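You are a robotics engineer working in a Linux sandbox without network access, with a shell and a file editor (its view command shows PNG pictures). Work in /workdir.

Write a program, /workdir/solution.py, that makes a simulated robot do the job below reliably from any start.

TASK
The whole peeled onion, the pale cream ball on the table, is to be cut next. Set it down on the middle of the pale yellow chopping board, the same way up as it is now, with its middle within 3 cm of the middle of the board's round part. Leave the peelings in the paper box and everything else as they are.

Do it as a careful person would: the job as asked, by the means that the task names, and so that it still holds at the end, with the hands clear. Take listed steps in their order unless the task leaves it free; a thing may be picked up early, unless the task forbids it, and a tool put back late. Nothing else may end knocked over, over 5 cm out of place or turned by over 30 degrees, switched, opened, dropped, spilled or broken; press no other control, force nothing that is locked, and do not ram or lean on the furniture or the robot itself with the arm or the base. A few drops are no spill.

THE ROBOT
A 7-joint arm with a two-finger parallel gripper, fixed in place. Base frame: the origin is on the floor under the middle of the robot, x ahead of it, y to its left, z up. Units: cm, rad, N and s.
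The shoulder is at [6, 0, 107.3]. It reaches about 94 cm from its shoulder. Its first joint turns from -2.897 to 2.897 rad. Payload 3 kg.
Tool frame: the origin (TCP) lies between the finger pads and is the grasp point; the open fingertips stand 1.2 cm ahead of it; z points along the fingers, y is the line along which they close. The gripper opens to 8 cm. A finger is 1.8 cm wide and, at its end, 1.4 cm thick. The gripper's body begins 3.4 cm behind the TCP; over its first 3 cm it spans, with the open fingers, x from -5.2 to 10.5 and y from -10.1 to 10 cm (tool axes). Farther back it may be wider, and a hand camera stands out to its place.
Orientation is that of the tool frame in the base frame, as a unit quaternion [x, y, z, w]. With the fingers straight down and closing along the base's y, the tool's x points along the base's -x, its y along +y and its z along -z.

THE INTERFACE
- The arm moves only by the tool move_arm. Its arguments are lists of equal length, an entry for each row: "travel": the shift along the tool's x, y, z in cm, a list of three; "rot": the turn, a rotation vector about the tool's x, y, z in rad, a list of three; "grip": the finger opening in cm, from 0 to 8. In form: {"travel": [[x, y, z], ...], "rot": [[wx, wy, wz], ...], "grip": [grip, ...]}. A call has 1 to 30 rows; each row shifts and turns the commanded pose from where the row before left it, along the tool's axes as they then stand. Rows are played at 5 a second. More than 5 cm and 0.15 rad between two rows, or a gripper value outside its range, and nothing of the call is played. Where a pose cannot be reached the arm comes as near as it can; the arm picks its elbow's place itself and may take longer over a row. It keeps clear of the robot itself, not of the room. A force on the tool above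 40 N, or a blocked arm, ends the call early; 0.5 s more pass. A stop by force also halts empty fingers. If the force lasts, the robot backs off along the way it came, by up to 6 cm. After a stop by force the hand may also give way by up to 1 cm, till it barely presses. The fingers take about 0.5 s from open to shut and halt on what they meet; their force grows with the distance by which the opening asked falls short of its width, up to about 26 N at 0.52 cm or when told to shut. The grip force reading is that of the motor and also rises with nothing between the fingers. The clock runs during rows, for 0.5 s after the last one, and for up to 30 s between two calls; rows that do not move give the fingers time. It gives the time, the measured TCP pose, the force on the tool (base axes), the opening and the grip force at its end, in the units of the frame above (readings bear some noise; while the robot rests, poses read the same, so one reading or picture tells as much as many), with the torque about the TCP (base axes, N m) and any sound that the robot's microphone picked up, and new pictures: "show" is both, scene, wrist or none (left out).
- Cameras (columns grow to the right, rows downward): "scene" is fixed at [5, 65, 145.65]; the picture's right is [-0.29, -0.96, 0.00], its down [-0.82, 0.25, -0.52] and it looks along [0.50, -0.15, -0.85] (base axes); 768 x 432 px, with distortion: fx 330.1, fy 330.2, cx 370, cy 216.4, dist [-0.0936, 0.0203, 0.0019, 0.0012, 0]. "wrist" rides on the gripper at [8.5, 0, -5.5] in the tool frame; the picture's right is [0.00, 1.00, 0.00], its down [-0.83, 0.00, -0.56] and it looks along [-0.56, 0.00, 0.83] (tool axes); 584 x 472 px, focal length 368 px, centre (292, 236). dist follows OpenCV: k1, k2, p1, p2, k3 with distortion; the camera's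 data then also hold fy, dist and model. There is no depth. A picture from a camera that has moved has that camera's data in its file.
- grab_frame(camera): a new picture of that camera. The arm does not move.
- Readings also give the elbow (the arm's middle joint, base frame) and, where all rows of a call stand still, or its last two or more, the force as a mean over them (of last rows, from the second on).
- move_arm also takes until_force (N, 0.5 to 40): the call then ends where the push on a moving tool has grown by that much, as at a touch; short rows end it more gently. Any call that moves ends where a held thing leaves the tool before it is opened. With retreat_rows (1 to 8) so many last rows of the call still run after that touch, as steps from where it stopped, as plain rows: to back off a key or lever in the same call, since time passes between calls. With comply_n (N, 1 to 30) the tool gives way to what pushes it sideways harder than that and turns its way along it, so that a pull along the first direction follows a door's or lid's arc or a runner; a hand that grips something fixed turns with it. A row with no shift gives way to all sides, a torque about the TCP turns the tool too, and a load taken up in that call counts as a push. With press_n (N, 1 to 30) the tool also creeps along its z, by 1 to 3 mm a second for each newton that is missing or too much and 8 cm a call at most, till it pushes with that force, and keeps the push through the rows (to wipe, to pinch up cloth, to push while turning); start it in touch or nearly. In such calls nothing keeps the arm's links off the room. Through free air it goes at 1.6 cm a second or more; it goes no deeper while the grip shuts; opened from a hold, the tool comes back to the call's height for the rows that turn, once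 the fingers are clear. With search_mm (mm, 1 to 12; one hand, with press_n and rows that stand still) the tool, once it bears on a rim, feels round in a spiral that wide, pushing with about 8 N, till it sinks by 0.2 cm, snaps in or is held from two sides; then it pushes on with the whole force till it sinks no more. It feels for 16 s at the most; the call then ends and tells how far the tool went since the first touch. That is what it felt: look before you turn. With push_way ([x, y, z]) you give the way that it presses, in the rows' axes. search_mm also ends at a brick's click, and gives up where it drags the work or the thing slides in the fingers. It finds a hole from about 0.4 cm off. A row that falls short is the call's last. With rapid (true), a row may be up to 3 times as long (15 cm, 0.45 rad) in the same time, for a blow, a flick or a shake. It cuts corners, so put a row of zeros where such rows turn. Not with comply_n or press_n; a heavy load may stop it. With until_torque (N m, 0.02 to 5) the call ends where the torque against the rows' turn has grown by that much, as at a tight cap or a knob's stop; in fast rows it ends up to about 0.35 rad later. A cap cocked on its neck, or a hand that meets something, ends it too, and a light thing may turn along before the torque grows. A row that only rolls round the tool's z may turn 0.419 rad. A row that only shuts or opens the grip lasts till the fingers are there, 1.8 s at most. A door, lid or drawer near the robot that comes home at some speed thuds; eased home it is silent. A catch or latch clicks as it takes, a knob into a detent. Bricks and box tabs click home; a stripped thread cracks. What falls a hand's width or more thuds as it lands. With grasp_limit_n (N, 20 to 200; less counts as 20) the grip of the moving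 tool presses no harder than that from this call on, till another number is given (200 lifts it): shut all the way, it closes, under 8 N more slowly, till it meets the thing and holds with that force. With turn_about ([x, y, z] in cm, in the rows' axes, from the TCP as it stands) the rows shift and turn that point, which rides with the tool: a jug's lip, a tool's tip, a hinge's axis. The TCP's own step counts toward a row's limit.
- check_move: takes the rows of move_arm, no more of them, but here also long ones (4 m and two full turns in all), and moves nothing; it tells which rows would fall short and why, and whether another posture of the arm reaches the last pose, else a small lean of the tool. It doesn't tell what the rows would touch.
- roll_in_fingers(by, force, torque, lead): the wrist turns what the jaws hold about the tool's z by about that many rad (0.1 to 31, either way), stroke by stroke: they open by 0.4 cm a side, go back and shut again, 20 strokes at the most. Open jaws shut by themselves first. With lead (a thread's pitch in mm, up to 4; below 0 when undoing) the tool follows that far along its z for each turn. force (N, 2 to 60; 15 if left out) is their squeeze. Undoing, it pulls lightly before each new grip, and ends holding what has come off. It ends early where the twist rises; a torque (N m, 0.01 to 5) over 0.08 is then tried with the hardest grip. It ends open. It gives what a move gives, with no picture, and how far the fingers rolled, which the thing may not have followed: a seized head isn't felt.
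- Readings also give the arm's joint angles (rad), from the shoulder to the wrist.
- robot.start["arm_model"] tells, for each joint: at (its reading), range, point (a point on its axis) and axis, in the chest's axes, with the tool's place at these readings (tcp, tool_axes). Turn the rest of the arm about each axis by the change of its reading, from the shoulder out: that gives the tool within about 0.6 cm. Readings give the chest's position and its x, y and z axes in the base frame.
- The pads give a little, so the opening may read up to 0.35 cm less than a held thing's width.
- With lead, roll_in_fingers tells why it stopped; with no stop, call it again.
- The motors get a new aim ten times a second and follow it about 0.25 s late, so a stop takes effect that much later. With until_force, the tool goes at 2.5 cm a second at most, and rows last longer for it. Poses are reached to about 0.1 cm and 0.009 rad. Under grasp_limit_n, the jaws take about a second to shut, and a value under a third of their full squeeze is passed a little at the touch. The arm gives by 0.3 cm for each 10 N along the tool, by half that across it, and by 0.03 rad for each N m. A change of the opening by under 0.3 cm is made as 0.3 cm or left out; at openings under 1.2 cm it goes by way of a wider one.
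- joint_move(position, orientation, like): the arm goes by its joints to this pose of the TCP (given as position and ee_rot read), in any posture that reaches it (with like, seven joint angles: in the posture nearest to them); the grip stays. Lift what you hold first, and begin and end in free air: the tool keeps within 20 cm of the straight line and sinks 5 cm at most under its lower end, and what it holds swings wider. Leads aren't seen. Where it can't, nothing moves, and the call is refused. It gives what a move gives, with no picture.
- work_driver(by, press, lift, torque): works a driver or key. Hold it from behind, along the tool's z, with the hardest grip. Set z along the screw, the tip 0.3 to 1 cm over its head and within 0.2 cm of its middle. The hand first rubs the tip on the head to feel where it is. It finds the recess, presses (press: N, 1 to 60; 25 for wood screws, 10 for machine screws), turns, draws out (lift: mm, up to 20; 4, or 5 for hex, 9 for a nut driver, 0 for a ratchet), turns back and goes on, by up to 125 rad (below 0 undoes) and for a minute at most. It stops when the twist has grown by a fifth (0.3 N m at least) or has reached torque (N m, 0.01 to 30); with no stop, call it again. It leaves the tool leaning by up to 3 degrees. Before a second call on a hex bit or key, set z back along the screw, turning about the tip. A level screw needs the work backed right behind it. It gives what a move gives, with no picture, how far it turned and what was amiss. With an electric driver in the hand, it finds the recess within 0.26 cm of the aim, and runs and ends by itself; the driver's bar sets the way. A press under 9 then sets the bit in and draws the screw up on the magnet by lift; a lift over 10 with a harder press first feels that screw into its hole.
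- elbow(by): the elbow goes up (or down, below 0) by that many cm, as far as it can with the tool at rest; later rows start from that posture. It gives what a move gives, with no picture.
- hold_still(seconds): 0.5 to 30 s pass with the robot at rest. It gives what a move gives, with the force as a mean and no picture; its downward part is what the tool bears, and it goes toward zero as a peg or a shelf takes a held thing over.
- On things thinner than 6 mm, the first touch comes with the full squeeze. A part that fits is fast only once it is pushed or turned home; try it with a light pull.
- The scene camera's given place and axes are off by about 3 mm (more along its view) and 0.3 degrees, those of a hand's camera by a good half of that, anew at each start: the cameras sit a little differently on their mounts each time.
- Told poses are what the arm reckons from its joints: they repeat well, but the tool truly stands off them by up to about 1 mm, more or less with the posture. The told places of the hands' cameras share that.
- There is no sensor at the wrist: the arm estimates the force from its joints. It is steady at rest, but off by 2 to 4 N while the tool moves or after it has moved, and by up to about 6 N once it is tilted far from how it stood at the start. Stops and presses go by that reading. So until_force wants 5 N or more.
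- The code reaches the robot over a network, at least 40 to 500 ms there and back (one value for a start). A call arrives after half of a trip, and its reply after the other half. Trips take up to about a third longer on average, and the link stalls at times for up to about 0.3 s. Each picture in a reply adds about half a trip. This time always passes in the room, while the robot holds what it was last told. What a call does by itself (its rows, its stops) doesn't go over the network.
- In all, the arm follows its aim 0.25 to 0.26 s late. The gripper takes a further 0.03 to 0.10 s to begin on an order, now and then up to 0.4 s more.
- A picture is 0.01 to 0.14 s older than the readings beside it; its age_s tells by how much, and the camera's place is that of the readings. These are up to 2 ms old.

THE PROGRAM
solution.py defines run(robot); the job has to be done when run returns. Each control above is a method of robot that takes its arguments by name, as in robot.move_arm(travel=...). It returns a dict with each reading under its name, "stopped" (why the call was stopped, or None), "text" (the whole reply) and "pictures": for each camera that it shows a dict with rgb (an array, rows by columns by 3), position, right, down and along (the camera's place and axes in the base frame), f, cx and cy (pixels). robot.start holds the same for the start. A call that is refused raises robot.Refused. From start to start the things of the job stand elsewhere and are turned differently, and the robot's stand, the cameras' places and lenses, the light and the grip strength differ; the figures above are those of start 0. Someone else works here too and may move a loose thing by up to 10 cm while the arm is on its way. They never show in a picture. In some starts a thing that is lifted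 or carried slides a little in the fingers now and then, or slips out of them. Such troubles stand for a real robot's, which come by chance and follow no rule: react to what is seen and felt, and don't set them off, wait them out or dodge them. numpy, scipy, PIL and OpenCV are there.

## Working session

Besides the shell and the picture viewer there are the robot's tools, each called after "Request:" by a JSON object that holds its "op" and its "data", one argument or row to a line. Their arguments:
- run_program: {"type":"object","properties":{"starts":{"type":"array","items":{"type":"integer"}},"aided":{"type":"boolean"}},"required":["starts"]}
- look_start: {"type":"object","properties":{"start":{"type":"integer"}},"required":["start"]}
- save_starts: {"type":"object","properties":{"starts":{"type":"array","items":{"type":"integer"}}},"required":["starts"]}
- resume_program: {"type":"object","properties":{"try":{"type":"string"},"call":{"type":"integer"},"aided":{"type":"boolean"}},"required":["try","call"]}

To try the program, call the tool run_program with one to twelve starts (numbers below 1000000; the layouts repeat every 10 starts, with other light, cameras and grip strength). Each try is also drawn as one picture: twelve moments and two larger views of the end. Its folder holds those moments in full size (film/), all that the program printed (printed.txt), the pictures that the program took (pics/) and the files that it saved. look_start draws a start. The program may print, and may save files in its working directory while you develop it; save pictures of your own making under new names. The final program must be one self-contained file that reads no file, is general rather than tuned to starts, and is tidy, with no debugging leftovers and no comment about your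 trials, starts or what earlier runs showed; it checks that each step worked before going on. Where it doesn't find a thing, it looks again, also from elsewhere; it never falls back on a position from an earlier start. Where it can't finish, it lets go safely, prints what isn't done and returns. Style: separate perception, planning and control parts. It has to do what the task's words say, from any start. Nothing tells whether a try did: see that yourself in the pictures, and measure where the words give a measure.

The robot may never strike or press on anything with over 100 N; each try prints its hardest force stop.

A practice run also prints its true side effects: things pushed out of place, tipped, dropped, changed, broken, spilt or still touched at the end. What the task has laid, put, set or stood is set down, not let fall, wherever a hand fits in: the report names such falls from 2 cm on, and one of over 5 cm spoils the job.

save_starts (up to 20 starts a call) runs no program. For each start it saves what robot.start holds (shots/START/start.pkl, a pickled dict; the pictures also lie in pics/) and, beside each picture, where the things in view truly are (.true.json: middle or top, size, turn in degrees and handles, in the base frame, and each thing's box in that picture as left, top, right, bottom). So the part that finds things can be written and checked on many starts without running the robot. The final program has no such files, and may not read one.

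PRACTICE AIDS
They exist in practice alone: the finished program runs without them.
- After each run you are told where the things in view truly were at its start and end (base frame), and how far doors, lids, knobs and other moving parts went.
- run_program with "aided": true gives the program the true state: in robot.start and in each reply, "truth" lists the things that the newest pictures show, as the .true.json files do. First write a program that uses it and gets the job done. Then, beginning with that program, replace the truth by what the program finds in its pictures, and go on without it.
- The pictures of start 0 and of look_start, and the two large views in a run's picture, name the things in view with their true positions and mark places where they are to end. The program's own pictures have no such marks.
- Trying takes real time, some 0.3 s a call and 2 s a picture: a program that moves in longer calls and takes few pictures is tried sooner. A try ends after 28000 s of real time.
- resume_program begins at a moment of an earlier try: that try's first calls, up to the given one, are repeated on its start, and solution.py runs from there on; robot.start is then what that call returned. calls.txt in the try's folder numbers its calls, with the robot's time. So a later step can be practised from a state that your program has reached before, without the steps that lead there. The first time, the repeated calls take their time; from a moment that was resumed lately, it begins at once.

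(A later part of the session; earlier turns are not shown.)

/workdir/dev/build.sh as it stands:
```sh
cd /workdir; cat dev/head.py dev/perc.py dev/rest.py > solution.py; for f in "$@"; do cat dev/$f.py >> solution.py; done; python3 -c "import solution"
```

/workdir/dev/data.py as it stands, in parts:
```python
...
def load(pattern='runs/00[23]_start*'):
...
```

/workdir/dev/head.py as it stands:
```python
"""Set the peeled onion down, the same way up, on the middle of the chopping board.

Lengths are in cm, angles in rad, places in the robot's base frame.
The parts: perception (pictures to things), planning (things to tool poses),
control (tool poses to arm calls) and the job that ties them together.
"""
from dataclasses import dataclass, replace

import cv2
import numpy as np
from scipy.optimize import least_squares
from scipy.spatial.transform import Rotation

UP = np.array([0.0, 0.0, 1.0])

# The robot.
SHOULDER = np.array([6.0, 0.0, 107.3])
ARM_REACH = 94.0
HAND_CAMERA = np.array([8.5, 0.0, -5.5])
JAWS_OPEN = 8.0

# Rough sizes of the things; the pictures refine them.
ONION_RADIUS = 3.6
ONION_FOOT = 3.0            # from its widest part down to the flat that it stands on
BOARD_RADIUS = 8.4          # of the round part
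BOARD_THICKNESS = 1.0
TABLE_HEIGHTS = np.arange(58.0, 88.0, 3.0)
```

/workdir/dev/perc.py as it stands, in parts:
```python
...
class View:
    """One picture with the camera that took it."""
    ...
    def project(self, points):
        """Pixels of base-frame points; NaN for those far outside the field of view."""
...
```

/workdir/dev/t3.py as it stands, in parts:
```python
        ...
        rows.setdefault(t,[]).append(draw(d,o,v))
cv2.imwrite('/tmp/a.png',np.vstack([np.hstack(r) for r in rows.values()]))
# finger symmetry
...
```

```bash
cd /workdir; sed 's/, (\[[0-9., ]*\], -135.0, None)//' runs/004_start9/trace.txt | cut -c1-190; echo; grep -v move runs/004_start1/trace.txt | cut -c1-150;  grep -v move runs/004_start4/trace.txt | cut -c1-150; tail -12 runs/004_start4/trace.txt | grep move | cut -c1-200
```

```text
  move 20 5.6 [29.04, 67.3, 90.4] h1.98 t0.30 [-0.3, 0.1, -0.6] 8.0 0.1  [([31.0, 61.2, 74.9], 94.0, 0)]
  move 6 8.1 [33.37, 57.19, 87.51] h1.98 t0.30 [-1.2, 0.7, -0.5] 8.0 0.0  [([31.0, 61.2, 74.9], 94.0, 0)]
measure_onion [31.23 61.19 74.88] r3.66 w7.08 ax-68 sup1.00
  move 20 14.2 [21.53, 80.44, 95.19] h3.79 t0.30 [-1.7, -1.3, -2.0] 8.0 0.1  [([31.0, 61.2, 74.9], 94.0, 0)]
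locate_board Board(centre=array([20.23, 79.94, 72.88]), radius=np.float64(8.65), seen=np.float64(0.9816407774419298))
  move 18 18.8 [31.07, 59.88, 80.99] h1.95 t0.23 [-1.3, 0.4, -2.0] 8.0 0.1  [([31.0, 61.2, 74.9], 94.0, 0)]
follow_onion [31.16 61.15 74.88] r3.68 w7.10 ax-69 sup1.00 rel [ 0.09  1.27 -6.11] side -0.10
  move 3 20.5 [30.92, 59.72, 81.21] h1.95 t0.23 [-1.3, 0.6, -2.3] 8.0 0.2  [([31.0, 61.2, 74.9], 94.0, 0)]
follow_onion [31.16 61.16 74.88] r3.68 w7.11 ax-69 sup1.00 rel [ 0.24  1.44 -6.33] side -0.10
  move 13 24.2 [31.14, 61.07, 75.23] h1.95 t0.23 [-1.0, 0.0, 0.2] 8.0 0.0  [([31.0, 61.2, 74.9], 94.0, 0)]
follow_onion [31.13 61.15 74.88] r3.64 w7.04 ax-68 sup0.97 rel [-0.01  0.08 -0.35] side -0.10
  move 3 26.0 [31.18, 61.07, 75.24] h1.95 t0.22 [-0.4, 0.3, 0.2] 7.0 21.3  [([31.1, 61.2, 74.9], 94.0, 0)]
follow_onion [31.2  61.23 74.79] r3.66 w7.08 ax-68 sup0.99 rel [ 0.02  0.16 -0.45] side -0.10
  move 5 27.9 [31.1, 61.06, 77.64] h1.95 t0.22 [-1.7, -0.2, -3.1] 7.0 21.0  [([31.1, 61.2, 77.2], 94.0, 0)]
follow_onion [31.12 61.24 77.15] r3.66 w7.08 ax-68 sup0.99 rel [ 0.02  0.18 -0.49] side -0.10
  move 13 31.6 [25.81, 70.51, 77.97] h1.95 t0.23 [-0.3, -2.1, 4.3] 6.02 4.7  [([26.3, 70.0, 74.9], 79.0, 1)]
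  move 3 33.9 [25.79, 70.52, 78.08] h1.95 t0.23 [-1.7, -0.4, -0.9] 7.94 0.0  [([26.3, 70.0, 74.9], 80.0, 0)]
  move 6 35.8 [25.57, 69.16, 83.22] h1.95 t0.23 [-2.3, 1.0, -0.4] 7.94 0.1  [([26.3, 70.0, 74.9], 80.0, 0)]
let_go 
  move 13 39.1 [19.43, 72.21, 90.14] h2.90 t0.30 [-1.4, -1.7, -2.3] 7.94 0.0  [([26.3, 70.0, 74.9], 80.0, 0)]
  move 6 41.4 [30.17, 69.49, 87.32] h2.90 t0.30 [-3.5, -0.1, -1.4] 7.94 0.0  [([26.3, 70.0, 74.9], 80.0, 0)]
measure_onion [26.38 69.95 74.87] r3.65 w7.10 ax-85 sup1.00
  move 11 44.8 [21.15, 80.68, 95.12] h3.80 t0.30 [-1.9, -1.4, -1.0] 7.94 0.1  [([26.3, 70.0, 74.9], 80.0, 0)]
locate_board Board(centre=array([20.23, 79.94, 72.88]), radius=np.float64(8.65), seen=np.float64(0.9818618849449293))
  move 21 50.1 [26.17, 68.54, 81.17] h1.65 t0.22 [-1.0, 1.1, -1.5] 7.94 0.2  [([26.3, 70.0, 74.9], 80.0, 0)]
follow_onion [26.43 70.06 74.87] r3.67 w7.14 ax-86 sup0.94 rel [ 0.26  1.52 -6.3 ] side -0.10
  move 3 51.7 [26.17, 68.57, 81.07] h1.65 t0.23 [-1.9, 0.8, -0.9] 7.94 0.0  [([26.3, 70.0, 74.9], 80.0, 0)]
follow_onion [26.41 70.08 74.87] r3.68 w7.15 ax-86 sup0.90 rel [ 0.24  1.51 -6.2 ] side -0.10
  move 12 55.0 [26.43, 69.83, 75.38] h1.66 t0.22 [-1.7, -0.2, -1.0] 7.94 0.1  [([26.3, 70.0, 74.9], 80.0, 0)]
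follow_onion [26.38 69.87 74.87] r3.64 w7.07 ax-85 sup0.82 rel [-0.05  0.04 -0.51] side -0.10
  move 3 57.0 [26.4, 69.82, 75.38] h1.66 t0.22 [-2.3, -0.3, -1.2] 6.95 21.4  [([26.4, 70.0, 74.9], 80.0, 0)]
follow_onion [26.51 69.95 74.78] r3.65 w7.10 ax-85 sup0.75 rel [ 0.11  0.13 -0.6 ] side -0.10
  move 5 59.0 [26.36, 69.85, 77.8] h1.66 t0.22 [-1.0, -1.0, -2.7] 6.95 21.2  [([26.4, 70.0, 77.3], 80.0, 0)]
follow_onion [26.48 69.98 77.21] r3.65 w7.10 ax-85 sup0.90 rel [ 0.12  0.13 -0.59] side -0.10
  move 14 61.4 [23.4, 74.64, 77.76] h1.66 t0.22 [-1.3, 0.3, -1.0] 5.95 0.1 stopped in row 7: the held thing left the tool; the commanded pose is  [([24.7, 71.1, 75.4], 110.0, 26)]
  move 3 62.9 [23.39, 74.65, 77.8] h1.66 t0.22 [-1.1, 0.3, -1.4] 7.94 0.1  [([24.7, 71.1, 75.4], 111.0, 27)]
  move 6 64.8 [23.2, 73.32, 83.67] h1.66 t0.22 [-1.9, 1.1, -0.8] 7.94 0.1  [([24.7, 71.1, 75.4], 111.0, 27)]
let_go 
  move 20 69.5 [18.07, 71.09, 90.16] h3.74 t0.30 [-2.0, -1.3, -1.4] 7.94 0.1  [([24.7, 71.1, 75.4], 111.0, 27)]
  move 4 71.5 [19.28, 67.48, 90.05] h3.72 t0.30 [-2.7, 0.1, -2.0] 7.94 0.1  [([24.7, 71.1, 75.4], 111.0, 27)]
  move 6 74.0 [28.55, 73.33, 87.21] h3.71 t0.30 [-2.5, -0.6, -1.7] 7.94 0.1  [([24.7, 71.1, 75.4], 111.0, 27)]
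measure_onion [24.7  71.06 75.45] r3.55 w7.02 ax-7 sup1.00
  move 7 76.4 [21.13, 80.68, 95.18] h3.79 t0.30 [-2.0, -1.2, -1.6] 7.94 0.2  [([24.7, 71.1, 75.4], 111.0, 27)]
locate_board Board(centre=array([20.48, 79.94, 72.88]), radius=np.float64(8.65), seen=np.float64(0.9809593186119204))
  move 10 79.4 [24.48, 69.69, 81.72] h3.01 t0.23 [-2.0, -1.2, 0.3] 7.94 0.0  [([24.7, 71.1, 75.4], 111.0, 27)]
follow_onion [24.64 71.14 75.45] r3.58 w7.08 ax-14 sup0.75 rel [ 0.16  1.45 -6.27] side -0.10
  move 3 81.0 [24.48, 69.71, 81.74] h3.01 t0.22 [-1.9, -1.1, 0.3] 7.94 0.0  [([24.7, 71.1, 75.4], 111.0, 27)]
follow_onion [24.62 71.16 75.45] r3.59 w7.09 ax-15 sup0.83 rel [ 0.14  1.45 -6.29] side -0.10
  move 13 84.7 [24.64, 71.08, 75.96] h3.01 t0.22 [-1.8, -1.3, -0.4] 7.94 0.1  [([24.7, 71.1, 75.4], 111.0, 27)]
follow_onion [24.93 70.91 75.45] r3.54 w7.00 ax-12 sup0.67 rel [ 0.29 -0.17 -0.51] side -0.10
  move 3 86.5 [24.65, 71.05, 75.94] h3.01 t0.22 [-1.8, -1.7, -0.3] 7.14 21.3  [([24.7, 71.1, 75.4], 111.0, 27)]
follow_onion [24.72 70.97 75.01] r3.55 w7.01 ax-12 sup0.79 rel [ 0.07 -0.08 -0.93] side -0.10
  move 4 88.4 [24.66, 71.05, 77.81] h3.01 t0.23 [-1.6, 0.7, -3.4] 7.14 21.0  [([24.7, 71.1, 77.3], 111.0, 27)]
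follow_onion [24.83 71.   76.83] r3.55 w7.01 ax-10 sup0.70 rel [ 0.17 -0.05 -0.98] side -0.10
  move 12 91.8 [20.47, 79.85, 77.72] h3.01 t0.22 [-1.3, -0.2, -2.5] 7.14 21.0  [([20.5, 79.9, 77.2], 111.0, 27)]
follow_onion [20.6  79.77 76.79] r3.55 w7.02 ax-11 sup0.70 rel [ 0.13 -0.08 -0.93] side -0.10
board_is_below (True, Board(centre=array([20.48, 79.94, 72.88]), radius=np.float64(8.65), seen=np.float64(0.9809593186119204)))
  move 7 94.3 [20.55, 79.9, 76.96] h3.01 t0.22 [-2.3, -0.3, 0.2] 7.14 21.4 stopped in row 4: the force on the tool changed by as much as was aske [([20.6, 79.9, 76.4], 111.0, 27)]
  move 6 95.5 [20.53, 79.88, 76.96] h3.01 t0.22 [-2.1, -1.4, 0.7] 7.14 20.8 stopped in row 3: the force on the tool changed by as much as was aske [([20.6, 79.9, 76.4], 111.0, 27)]
  move 3 97.0 [20.53, 79.89, 76.96] h3.01 t0.22 [-1.8, 0.1, 0.0] 8.0 0.1  [([19.8, 80.4, 76.2], 104.0, 12)]
  move 7 99.1 [20.15, 78.32, 83.64] h3.01 t0.22 [-1.6, 0.6, -1.4] 8.0 0.0  [([20.3, 81.2, 75.9], 103.0, 0)]
  move 10 101.8 [15.39, 76.05, 91.17] h3.79 t0.30 [-1.4, -0.9, -1.6] 8.0 0.1  [([20.3, 81.2, 75.9], 103.0, 0)]
  move 6 104.2 [23.64, 80.65, 88.24] h3.80 t0.29 [-2.8, 0.3, -1.8] 8.0 0.1  [([20.3, 81.2, 75.9], 103.0, 0)]
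measure_onion [20.29 81.21 75.77] r3.68 w7.13 ax-61 sup1.00
  move 5 106.3 [21.43, 80.63, 95.11] h3.79 t0.30 [-1.5, 0.0, -1.5] 8.0 0.1  [([20.3, 81.2, 75.9], 103.0, 0)]
locate_board Board(centre=array([20.48, 80.19, 72.88]), radius=np.float64(8.65), seen=np.float64(0.7897306988336447))

measure_onion [35.7  61.12 74.64] r3.72 w7.14 ax40 sup1.00
locate_board Board(centre=array([16.7 , 69.62, 72.64]), radius=np.float64(8.65), seen=np.float64(0.9706841459533962))
follow_onion [35.9  61.13 74.64] r3.70 w7.11 ax39 sup0.72 rel [ 0.31  0.12 -5.99] side 0.11
follow_onion [35.87 61.15 74.64] r3.70 w7.10 ax39 sup0.72 rel [ 0.11  0.19 -6.14] side 0.11
follow_onion [35.9  61.2  74.64] r3.73 w7.17 ax40 sup0.71 rel [ 0.15  0.17 -0.14] side 0.11
follow_onion [35.76 61.22 74.84] r3.72 w7.14 ax39 sup0.63 rel [0.01 0.19 0.04] side 0.11
follow_onion [35.77 61.32 77.29] r3.72 w7.14 ax39 sup0.83 rel [0.02 0.24 0.11] side 0.11
follow_onion [26.24 65.48 77.18] r3.72 w7.14 ax39 sup0.87 rel [0.04 0.27 0.06] side 0.11
follow_onion [16.75 69.77 77.29] r3.72 w7.14 ax40 sup0.89 rel [0.05 0.24 0.09] side 0.11
board_is_below (True, Board(centre=array([16.7 , 69.62, 72.64]), radius=np.float64(8.65), seen=np.float64(0.9706841459533962)))
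measure_onion [16.48 69.91 75.75] r3.65 w7.10 ax39 sup1.00
locate_board Board(centre=array([16.7 , 69.62, 72.64]), radius=np.float64(8.65), seen=np.float64(0.787574827349632))
measure_onion [27.05 48.79 75.1 ] r3.66 w7.07 ax35 sup1.00
locate_board Board(centre=array([20.55, 73.04, 73.1 ]), radius=np.float64(8.65), seen=np.float64(0.9844769805192362))
follow_onion [26.86 48.82 75.1 ] r3.63 w7.03 ax34 sup0.81 rel [-0.25 -0.03 -5.99] side -0.07
follow_onion [26.87 48.84 75.1 ] r3.64 w7.04 ax34 sup0.79 rel [-0.05 -0.06 -6.16] side -0.07
follow_onion [26.95 48.96 75.1 ] r3.68 w7.11 ax35 sup0.81 rel [-0.03  0.01 -0.02] side -0.07
follow_onion [26.91 48.83 75.32] r3.66 w7.07 ax35 sup0.91 rel [-0.05 -0.1   0.18] side -0.07
follow_onion [26.87 48.82 77.63] r3.66 w7.07 ax35 sup0.87 rel [-0.03 -0.09  0.14] side -0.07
follow_onion [24.86 56.81 77.69] r3.66 w7.07 ax35 sup0.87 rel [-0.06 -0.1   0.1 ] side -0.07
follow_onion [22.63 64.94 77.63] r3.66 w7.07 ax35 sup0.93 rel [-0.05 -0.12  0.1 ] side -0.07
follow_onion [20.48 72.98 77.75] r3.66 w7.07 ax35 sup0.91 rel [-0.   -0.1   0.13] side -0.07
board_is_below (True, Board(centre=array([20.55, 73.04, 73.1 ]), radius=np.float64(8.65), seen=np.float64(0.9844769805192362)))
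measure_onion [21.25 72.73 76.14] r3.49 w6.67 ax73 sup0.92
locate_board Board(centre=array([20.55, 73.04, 73.1 ]), radius=np.float64(8.65), seen=np.float64(0.7728005523692616))
  move 11 37.3 [20.48, 73.08, 77.62] h0.62 t0.00 [1.9, -0.7, -0.9] 6.9 40.5  [([20.5, 73.1, 77.4], -160.0, 1), ([20.0, 73.5, 73.0], -135.0, None)]
  move 7 40.0 [20.52, 73.07, 76.26] h0.62 t0.01 [1.8, -1.2, 1.0] 6.9 41.0 stopped in row 6: the force on the tool changed by as much as was aske [([20.5, 73.1, 76.0], -160.0, 1)]
  move 3 41.5 [20.52, 73.07, 76.26] h0.62 t0.01 [2.6, -0.2, 0.1] 8.0 0.2  [([20.8, 72.7, 75.9], -163.0, 3)]
  move 7 43.6 [20.51, 73.09, 84.13] h0.62 t0.01 [0.2, -1.5, -1.1] 8.0 0.1  [([20.8, 72.7, 75.9], -163.0, 3)]
  move 23 49.0 [14.05, 74.17, 91.27] h2.99 t0.30 [0.7, 0.3, -1.1] 8.0 0.0  [([20.8, 72.7, 75.9], -163.0, 3)]
  move 6 51.4 [25.08, 72.17, 88.57] h2.97 t0.30 [-0.2, 1.7, -1.4] 8.0 0.0  [([20.8, 72.7, 75.9], -163.0, 3)]
  move 5 53.6 [21.71, 72.88, 95.37] h2.97 t0.30 [0.4, 1.1, -1.7] 8.0 0.0  [([20.8, 72.7, 75.9], -163.0, 3)]
```

```bash
cd /workdir; cat > dev/crops.py <<'EOF'
import sys,glob,json,cv2,numpy as np
sys.path.insert(0,'dev')
exec(open('dev/head.py').read()+open('dev/perc.py').read())
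def pic(f):
    p=json.load(open(f[:-4]+'.json')); p['rgb']=cv2.imread(f)[...,::-1].copy(); return p
def crop(f,c,size=190):
    p=pic(f); v=View(p); uv=v.project(np.array(c,float)); r=int(5*368/np.linalg.norm(v.origin-c))
    if not np.isfinite(uv).all() or not(0<uv[0]<584 and 0<uv[1]<472): return None
    im=cv2.resize(cv2.getRectSubPix(p['rgb'][...,::-1].copy(),(2*r,2*r),tuple(uv)),(size,size),interpolation=cv2.INTER_AREA)
    cv2.putText(im,f.split('/')[-1][:3],(2,12),0,.4,(0,0,0)); return im
def sheet(items,cols=8):
    ims=[i for i in (crop(f,c) for f,c in items) if i is not None]
    while len(ims)%cols: ims.append(ims[0]*0)
    cv2.imwrite('/tmp/a.png',np.vstack([np.hstack(ims[i:i+cols]) for i in range(0,len(ims),cols)]))
W=lambda r:sorted(glob.glob(f'runs/{r}/pics/*wrist.png'))
EOF
python3 - <<'EOF'
exec(open('dev/crops.py').read())
a=W('004_start9'); b=W('004_start4'); c=W('004_start1')
print(len(a))
sheet([(f,[24.7,71.1,75.4]) for f in a[19:27]]+[(f,[26.9,49,74.9]) for f in b[1:7]]+[(f,[20.8,72.7,75.9]) for f in b[-3:-1]]+[(f,[35.9,61,74.9]) for f in c[1:7]]+[(f,[16.7,69.8,75.9]) for f in c[-3:-1]])
EOF
```

```text
32
```

View /tmp/a.png

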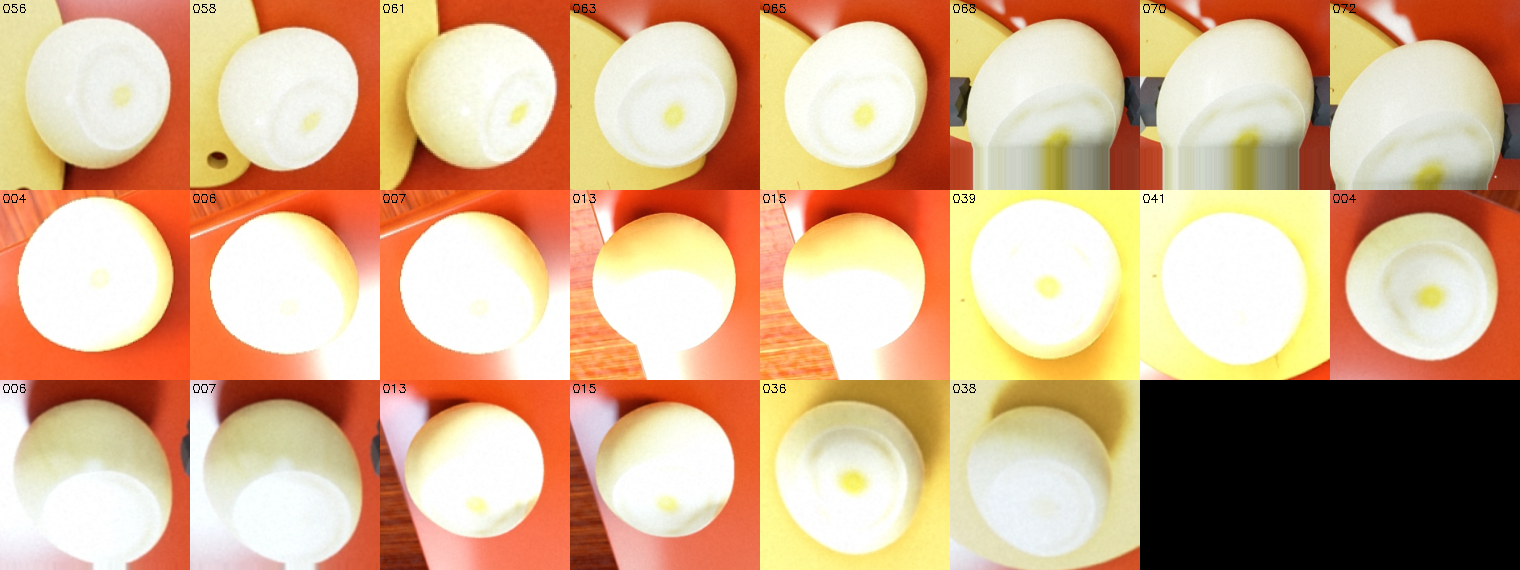

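```bash
cd /workdir; ls; ls dev runs; cat dev/build.sh; cat dev/head.py dev/perc.py
```

```text
dev
pics
runs
shots
solution.py
start0
dev:
build.sh
crops.py
data.py
head.py
hull.py
mont.py
perc.py
rest.py
t1.py
t2.py
t3.py
trace.py

runs:
002_start0
002_start4
003_start1
003_start13
003_start18
003_start2
003_start3
003_start5
003_start6
003_start7
003_start8
003_start9
004_start1
004_start4
004_start9
cd /workdir; cat dev/head.py dev/perc.py dev/rest.py > solution.py; for f in "$@"; do cat dev/$f.py >> solution.py; done; python3 -c "import solution"
"""Set the peeled onion down, the same way up, on the middle of the chopping board.

Lengths are in cm, angles in rad, places in the robot's base frame.
The parts: perception (pictures to things), planning (things to tool poses),
control (tool poses to arm calls) and the job that ties them together.
"""
from dataclasses import dataclass, replace

import cv2
import numpy as np
from scipy.optimize import least_squares
from scipy.spatial.transform import Rotation

UP = np.array([0.0, 0.0, 1.0])

# The robot.
SHOULDER = np.array([6.0, 0.0, 107.3])
ARM_REACH = 94.0
HAND_CAMERA = np.array([8.5, 0.0, -5.5])
JAWS_OPEN = 8.0

# Rough sizes of the things; the pictures refine them.
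ONION_RADIUS = 3.6
ONION_FOOT = 3.0            # from its widest part down to the flat that it stands on
BOARD_RADIUS = 8.4          # of the round part
BOARD_THICKNESS = 1.0
TABLE_HEIGHTS = np.arange(58.0, 88.0, 3.0)


# ---------------------------------------------------------------- perception

class View:
    """One picture with the camera that took it."""

    def __init__(self, picture):
        self.rgb = cv2.GaussianBlur(picture["rgb"].astype(np.float32), (0, 0), 0.8)
        self.origin = np.asarray(picture["position"], float)
        self.axes = np.array([picture["right"], picture["down"], picture["along"]], float)
        self.focal = np.array([picture["f"], picture.get("fy", picture["f"])])
        self.middle = np.array([picture["cx"], picture["cy"]])
        self.dist = np.asarray(picture.get("dist", np.zeros(5)), float)

    def project(self, points):
        """Pixels of base-frame points; NaN for those far outside the field of view."""
        local = (points - self.origin) @ self.axes.T
        ahead = local[..., 2] > 0.4 * np.linalg.norm(local, axis=-1)
        depth = np.where(ahead, local[..., 2], np.nan)
        x, y = local[..., 0] / depth, local[..., 1] / depth
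        k1, k2, p1, p2, k3 = self.dist
        r2 = x * x + y * y
        radial = 1 + r2 * (k1 + r2 * (k2 + r2 * k3))
        bent = np.stack([x * radial + 2 * p1 * x * y + p2 * (r2 + 2 * x * x),
                         y * radial + p1 * (r2 + 2 * y * y) + 2 * p2 * x * y], -1)
        return bent * self.focal + self.middle

    def rays(self, pixels):
        """Unit directions, in the base frame, through an (n, 2) array of pixels."""
        bent = ((pixels - self.middle) / self.focal).reshape(-1, 1, 2)
        flat = cv2.undistortPoints(bent, np.eye(3), self.dist).reshape(-1, 2)
        return unit(np.c_[flat, np.ones(len(flat))] @ self.axes)

    def colours(self, points):
        """Colours seen toward an (n, m, 3) array of points; NaN outside the picture."""
        pixels = np.nan_to_num(self.project(points), nan=-9.0).astype(np.float32)
        return cv2.remap(self.rgb, pixels[..., 0], pixels[..., 1], cv2.INTER_LINEAR,
                         borderMode=cv2.BORDER_CONSTANT, borderValue=(np.nan,) * 3)


@dataclass
class Onion:
    """An ellipsoid: mean radius, flattening along two level diagonals, and height ratio."""
    centre: np.ndarray
    radius: float = ONION_RADIUS
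    oval: tuple = (0.0, 0.0)
    squat: float = 0.96
    support: float = 0.0        # least share of its outline that the pictures confirm

    @property
    def shape(self):
        """The matrix that maps the unit sphere onto the onion."""
        a, b = self.oval
        return self.radius * np.array([[1 + a, b, 0], [b, 1 - a, 0], [0, 0, self.squat]])

    @property
    def long_axis(self):
        return 0.5 * np.arctan2(self.oval[1], self.oval[0])

    @property
    def least_width(self):
        return 2 * self.radius * (1 - np.hypot(*self.oval))


def unit(vectors):
    return vectors / np.linalg.norm(vectors, axis=-1, keepdims=True)


def ramp(value, low, high):
    """0 at low, 1 at high, and 0 for NaN."""
    return np.nan_to_num(np.clip((value - low) / (high - low), 0.0, 1.0))


def colour_ratios(rgb):
    """Green over red and blue over green: these hold under changes of brightness."""
    return rgb[..., 1] / (rgb[..., 0] + 1), rgb[..., 2] / (rgb[..., 1] + 1)


def cream(rgb):
    green, blue = colour_ratios(rgb)
    return (ramp(green, 0.66, 0.82) * ramp(blue, 0.25, 0.4) * ramp(blue, 1.25, 1.12)
            * ramp(rgb[..., 1], 50, 90))


def yellow(rgb):
    green, blue = colour_ratios(rgb)
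    return ramp(green, 0.68, 0.8) * ramp(blue, 0.92, 0.68) * ramp(rgb[..., 1], 50, 80)


def red(rgb):
    return colour_ratios(rgb)[0] < 0.62


def rings(directions, count):
    """For each unit direction, a ring of unit vectors square to it."""
    first = unit(np.cross(directions, [0.8, 0.6, 0.0]))
    second = np.cross(directions, first)
    angle = np.linspace(0, 2 * np.pi, count, endpoint=False)[:, None]
    return first[..., None, :] * np.cos(angle) + second[..., None, :] * np.sin(angle)


def onion_guesses(view, heights, count=6):
    """Places at the given heights where the picture shows a cream disc of the onion's size."""
    stride = 3
    rows, columns = np.nonzero(cream(view.rgb[::stride, ::stride]) > 0.7)
    if len(rows) == 0:
        return []
    rays = view.rays(stride * np.c_[columns, rows].astype(float))
    rays = rays[rays[:, 2] < -0.35]
    places, scores = [], []
    for height in heights:
        centres = view.origin + rays * ((height - view.origin[2]) / rays[:, 2:])
        centres = centres[np.linalg.norm(centres - SHOULDER, axis=1) < ARM_REACH]
        _, spaced = np.unique(np.round(centres / 0.4), axis=0, return_index=True)
        centres = centres[spaced][:30000]
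        if len(centres) == 0:
            continue
        ring = ONION_RADIUS * rings(unit(centres - view.origin), 20)
        inside = view.colours(centres[:, None] + 0.82 * ring)
        outside = view.colours(centres[:, None] + 1.18 * ring)
        core = view.colours(centres[:, None] + 0.35 * ring[:, ::2])
        edge = cream(inside) * ramp(np.linalg.norm(inside - outside, axis=-1), 10, 70)
        pale = cream(core) * ramp(colour_ratios(core)[1], 0.55, 0.75)
        places.append(centres)
        scores.append(edge.mean(1) * pale.mean(1))
    if not places:
        return []
    places, scores = np.concatenate(places), np.concatenate(scores)
    sights = unit(places - view.origin)
    guesses = []
    while len(guesses) < count and scores.max() > 0.25:
        best = places[np.argmax(scores)]
        guesses.append(Onion(best))
        apart = np.linalg.norm(sights - unit(best - view.origin), axis=1)
        scores[apart * np.linalg.norm(best - view.origin) < 0.6 * ONION_RADIUS] = 0.0
    return guesses


OUTLINE_POINTS = 72


def outline_rays(view, onion, span):
    """Rays to the sharp edges within span (a share of the radius) of the expected outline.

    Also returns how many of the outline's points lie in the picture.
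    """
    eye = np.linalg.solve(onion.shape, view.origin - onion.centre)
    distance = np.linalg.norm(eye)
    spokes = rings(eye / distance, OUTLINE_POINTS) @ onion.shape / np.sqrt(1 - distance ** -2)
    pixel = distance / view.focal[0]
    half = 4
    steps = int(2 * span / pixel) + half + 1
    scales = 1 + 0.5 * pixel * np.arange(-steps, steps + 1)
    profile = view.colours(onion.centre + spokes[:, None] * scales[:, None])
    inside, outside = profile[:, :-2 * half], profile[:, 2 * half:]
    jump = np.nan_to_num(np.linalg.norm(inside - outside, axis=-1))
    crest = (jump > 16) & (jump >= np.roll(jump, 1, 1)) & (jump >= np.roll(jump, -1, 1))
    crest[:, [0, -1]] = False
    closeness = np.exp(-((scales[half:-half] - 1) / span) ** 2)
    strength = crest * jump / (jump + 40) * closeness * ramp(colour_ratios(inside)[0], 0.48, 0.64)
    peak = strength.argmax(1)
    near = np.abs(np.arange(jump.shape[1]) - peak[:, None]) <= half
    weight = near * np.clip(jump - 0.6 * (jump * near).max(1, keepdims=True), 1e-6, None)
    scale = (weight * scales[half:-half]).sum(1) / weight.sum(1)
    in_picture = np.isfinite(profile[:, steps, 0])
    found = in_picture & (strength.max(1) > 0.1)
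    edges = onion.centre + spokes[found] * scale[found, None]
    return unit(edges - view.origin), in_picture.sum()


def outline_misses(view, onion, rays):
    """By how much each ray passes outside the onion."""
    inverse = np.linalg.inv(onion.shape)
    eye = inverse @ (view.origin - onion.centre)
    return onion.radius * (np.linalg.norm(np.cross(unit(rays @ inverse), eye), axis=1) - 1)


def fit_onion(views, guess, height_slack=5.0, size_slack=0.2, shape_slack=0.08):
    """Fit the ellipsoid to its outline in the views; the slacks say how far it may leave guess."""
    def build(p):
        return Onion(p[:3], p[3], (p[4], p[5]), p[6])

    prior = np.r_[guess.centre, guess.radius, guess.oval, guess.squat]
    slack = np.array([5.0, 5.0, height_slack, size_slack, shape_slack, shape_slack,
                      shape_slack / 4])
    onion, params = guess, prior
    for span in (0.25, 0.15, 0.08):
        seen = [outline_rays(view, onion, span) for view in views]

        def residuals(p):
            model = build(p)
            misses = np.concatenate([outline_misses(view, model, rays)
                                     for view, (rays, _) in zip(views, seen)])
            robust = np.sign(misses) * np.sqrt(np.log1p((misses / (0.8 * span + 0.04)) ** 2))
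            return np.r_[robust, (p - prior) / slack]

        params = least_squares(residuals, params, x_scale=slack, max_nfev=25).x
        onion = build(params)
        if min(np.linalg.norm(view.origin - onion.centre) for view in views) < 2 * onion.radius:
            return replace(guess, support=0.0)
    onion.support = min(np.sum(np.abs(outline_misses(view, onion, rays)) < 0.17)
                        / max(in_picture, 0.7 * OUTLINE_POINTS)
                        for view, (rays, in_picture) in zip(views, seen))
    return onion


def find_onions(view, heights, height_slack):
    """Onions that one picture shows at about these heights, the likeliest first."""
    fits = [fit_onion([view], guess, height_slack, size_slack=0.06, shape_slack=0.03)
            for guess in onion_guesses(view, heights)]
    fits = [fit for fit in fits if fit.support > 0.5 and abs(fit.radius - ONION_RADIUS) < 0.35]
    return sorted(fits, key=lambda fit: -fit.support)


@dataclass
class Board:
    """The round part of the chopping board."""
    centre: np.ndarray
    radius: float
    seen: float                 # share of that disc which the pictures show as yellow


def find_board(views, height, around, extent, radius=None, hidden=None):
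    """The free-standing disc at this height that covers most yellow and least bare table.

    hidden is an onion whose outline is left out of the pictures.
    """
    cell = 0.25
    steps = np.arange(-extent, extent + cell, cell)
    x, y = np.meshgrid(around[0] + steps, around[1] + steps)
    plane = np.stack([x, y, np.full_like(x, height)], -1)
    wood, table = np.zeros(x.shape), np.zeros(x.shape, bool)
    for view in views:
        colours = view.colours(plane)
        if hidden is not None:
            gap = np.cross(unit(plane - view.origin), hidden.centre - view.origin)
            colours[np.linalg.norm(gap, axis=-1) < hidden.radius + 0.6] = np.nan
        wood = np.maximum(wood, yellow(colours))
        table |= red(colours)
    table &= wood < 0.5

    def total(values, inner, outer):
        span = np.arange(-int(outer / cell), int(outer / cell) + 1) * cell
        gap = np.hypot(*np.meshgrid(span, span))
        kernel = ((gap >= inner) & (gap <= outer)).astype(np.float32)
        sums = cv2.filter2D(values.astype(np.float32), -1, kernel,
                            borderType=cv2.BORDER_CONSTANT)
        return sums, kernel.sum()

    beyond, area = total(wood, 1.3 * BOARD_RADIUS, 1.6 * BOARD_RADIUS)
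    allowed = (beyond < 0.2 * area) & (np.linalg.norm(plane - SHOULDER, axis=-1) < ARM_REACH + 10)
    best, best_score = None, 0.0
    for size in [radius] if radius else BOARD_RADIUS + np.arange(-1.5, 1.6, cell):
        score = allowed * total(1.1 * wood - 3.0 * table - 0.1, 0.0, size)[0]
        centre = plane[np.unravel_index(np.argmax(score), score.shape)]
        covered = np.linalg.norm(plane - centre, axis=-1) <= size
        if score.max() > best_score and table[covered].mean() < 0.06:
            best, best_score = Board(centre, size, wood[covered].mean()), score.max()
    return best


def camera_side_error(view):
    """How far the hand camera sits right of its told place, from the open fingers' symmetry."""
    rows, width, slide = slice(330, 440), 120, 30
    slope = cv2.Sobel(np.log(view.rgb[rows] + 20), cv2.CV_32F, 1, 0)
    edges = np.minimum(np.linalg.norm(slope, axis=-1), 1.5)
    left = edges[:, 50:50 + width].copy()
    mirrored = edges[:, ::-1][:, 50 - slide:50 + width + slide].copy()
    match = cv2.matchTemplate(mirrored, left, cv2.TM_CCOEFF_NORMED)[0]
    if match.max() < 0.4:
        return None
    pixels = (np.argmax(match) - slide) / 2
    return pixels * np.linalg.norm(HAND_CAMERA) / view.focal[0]
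```

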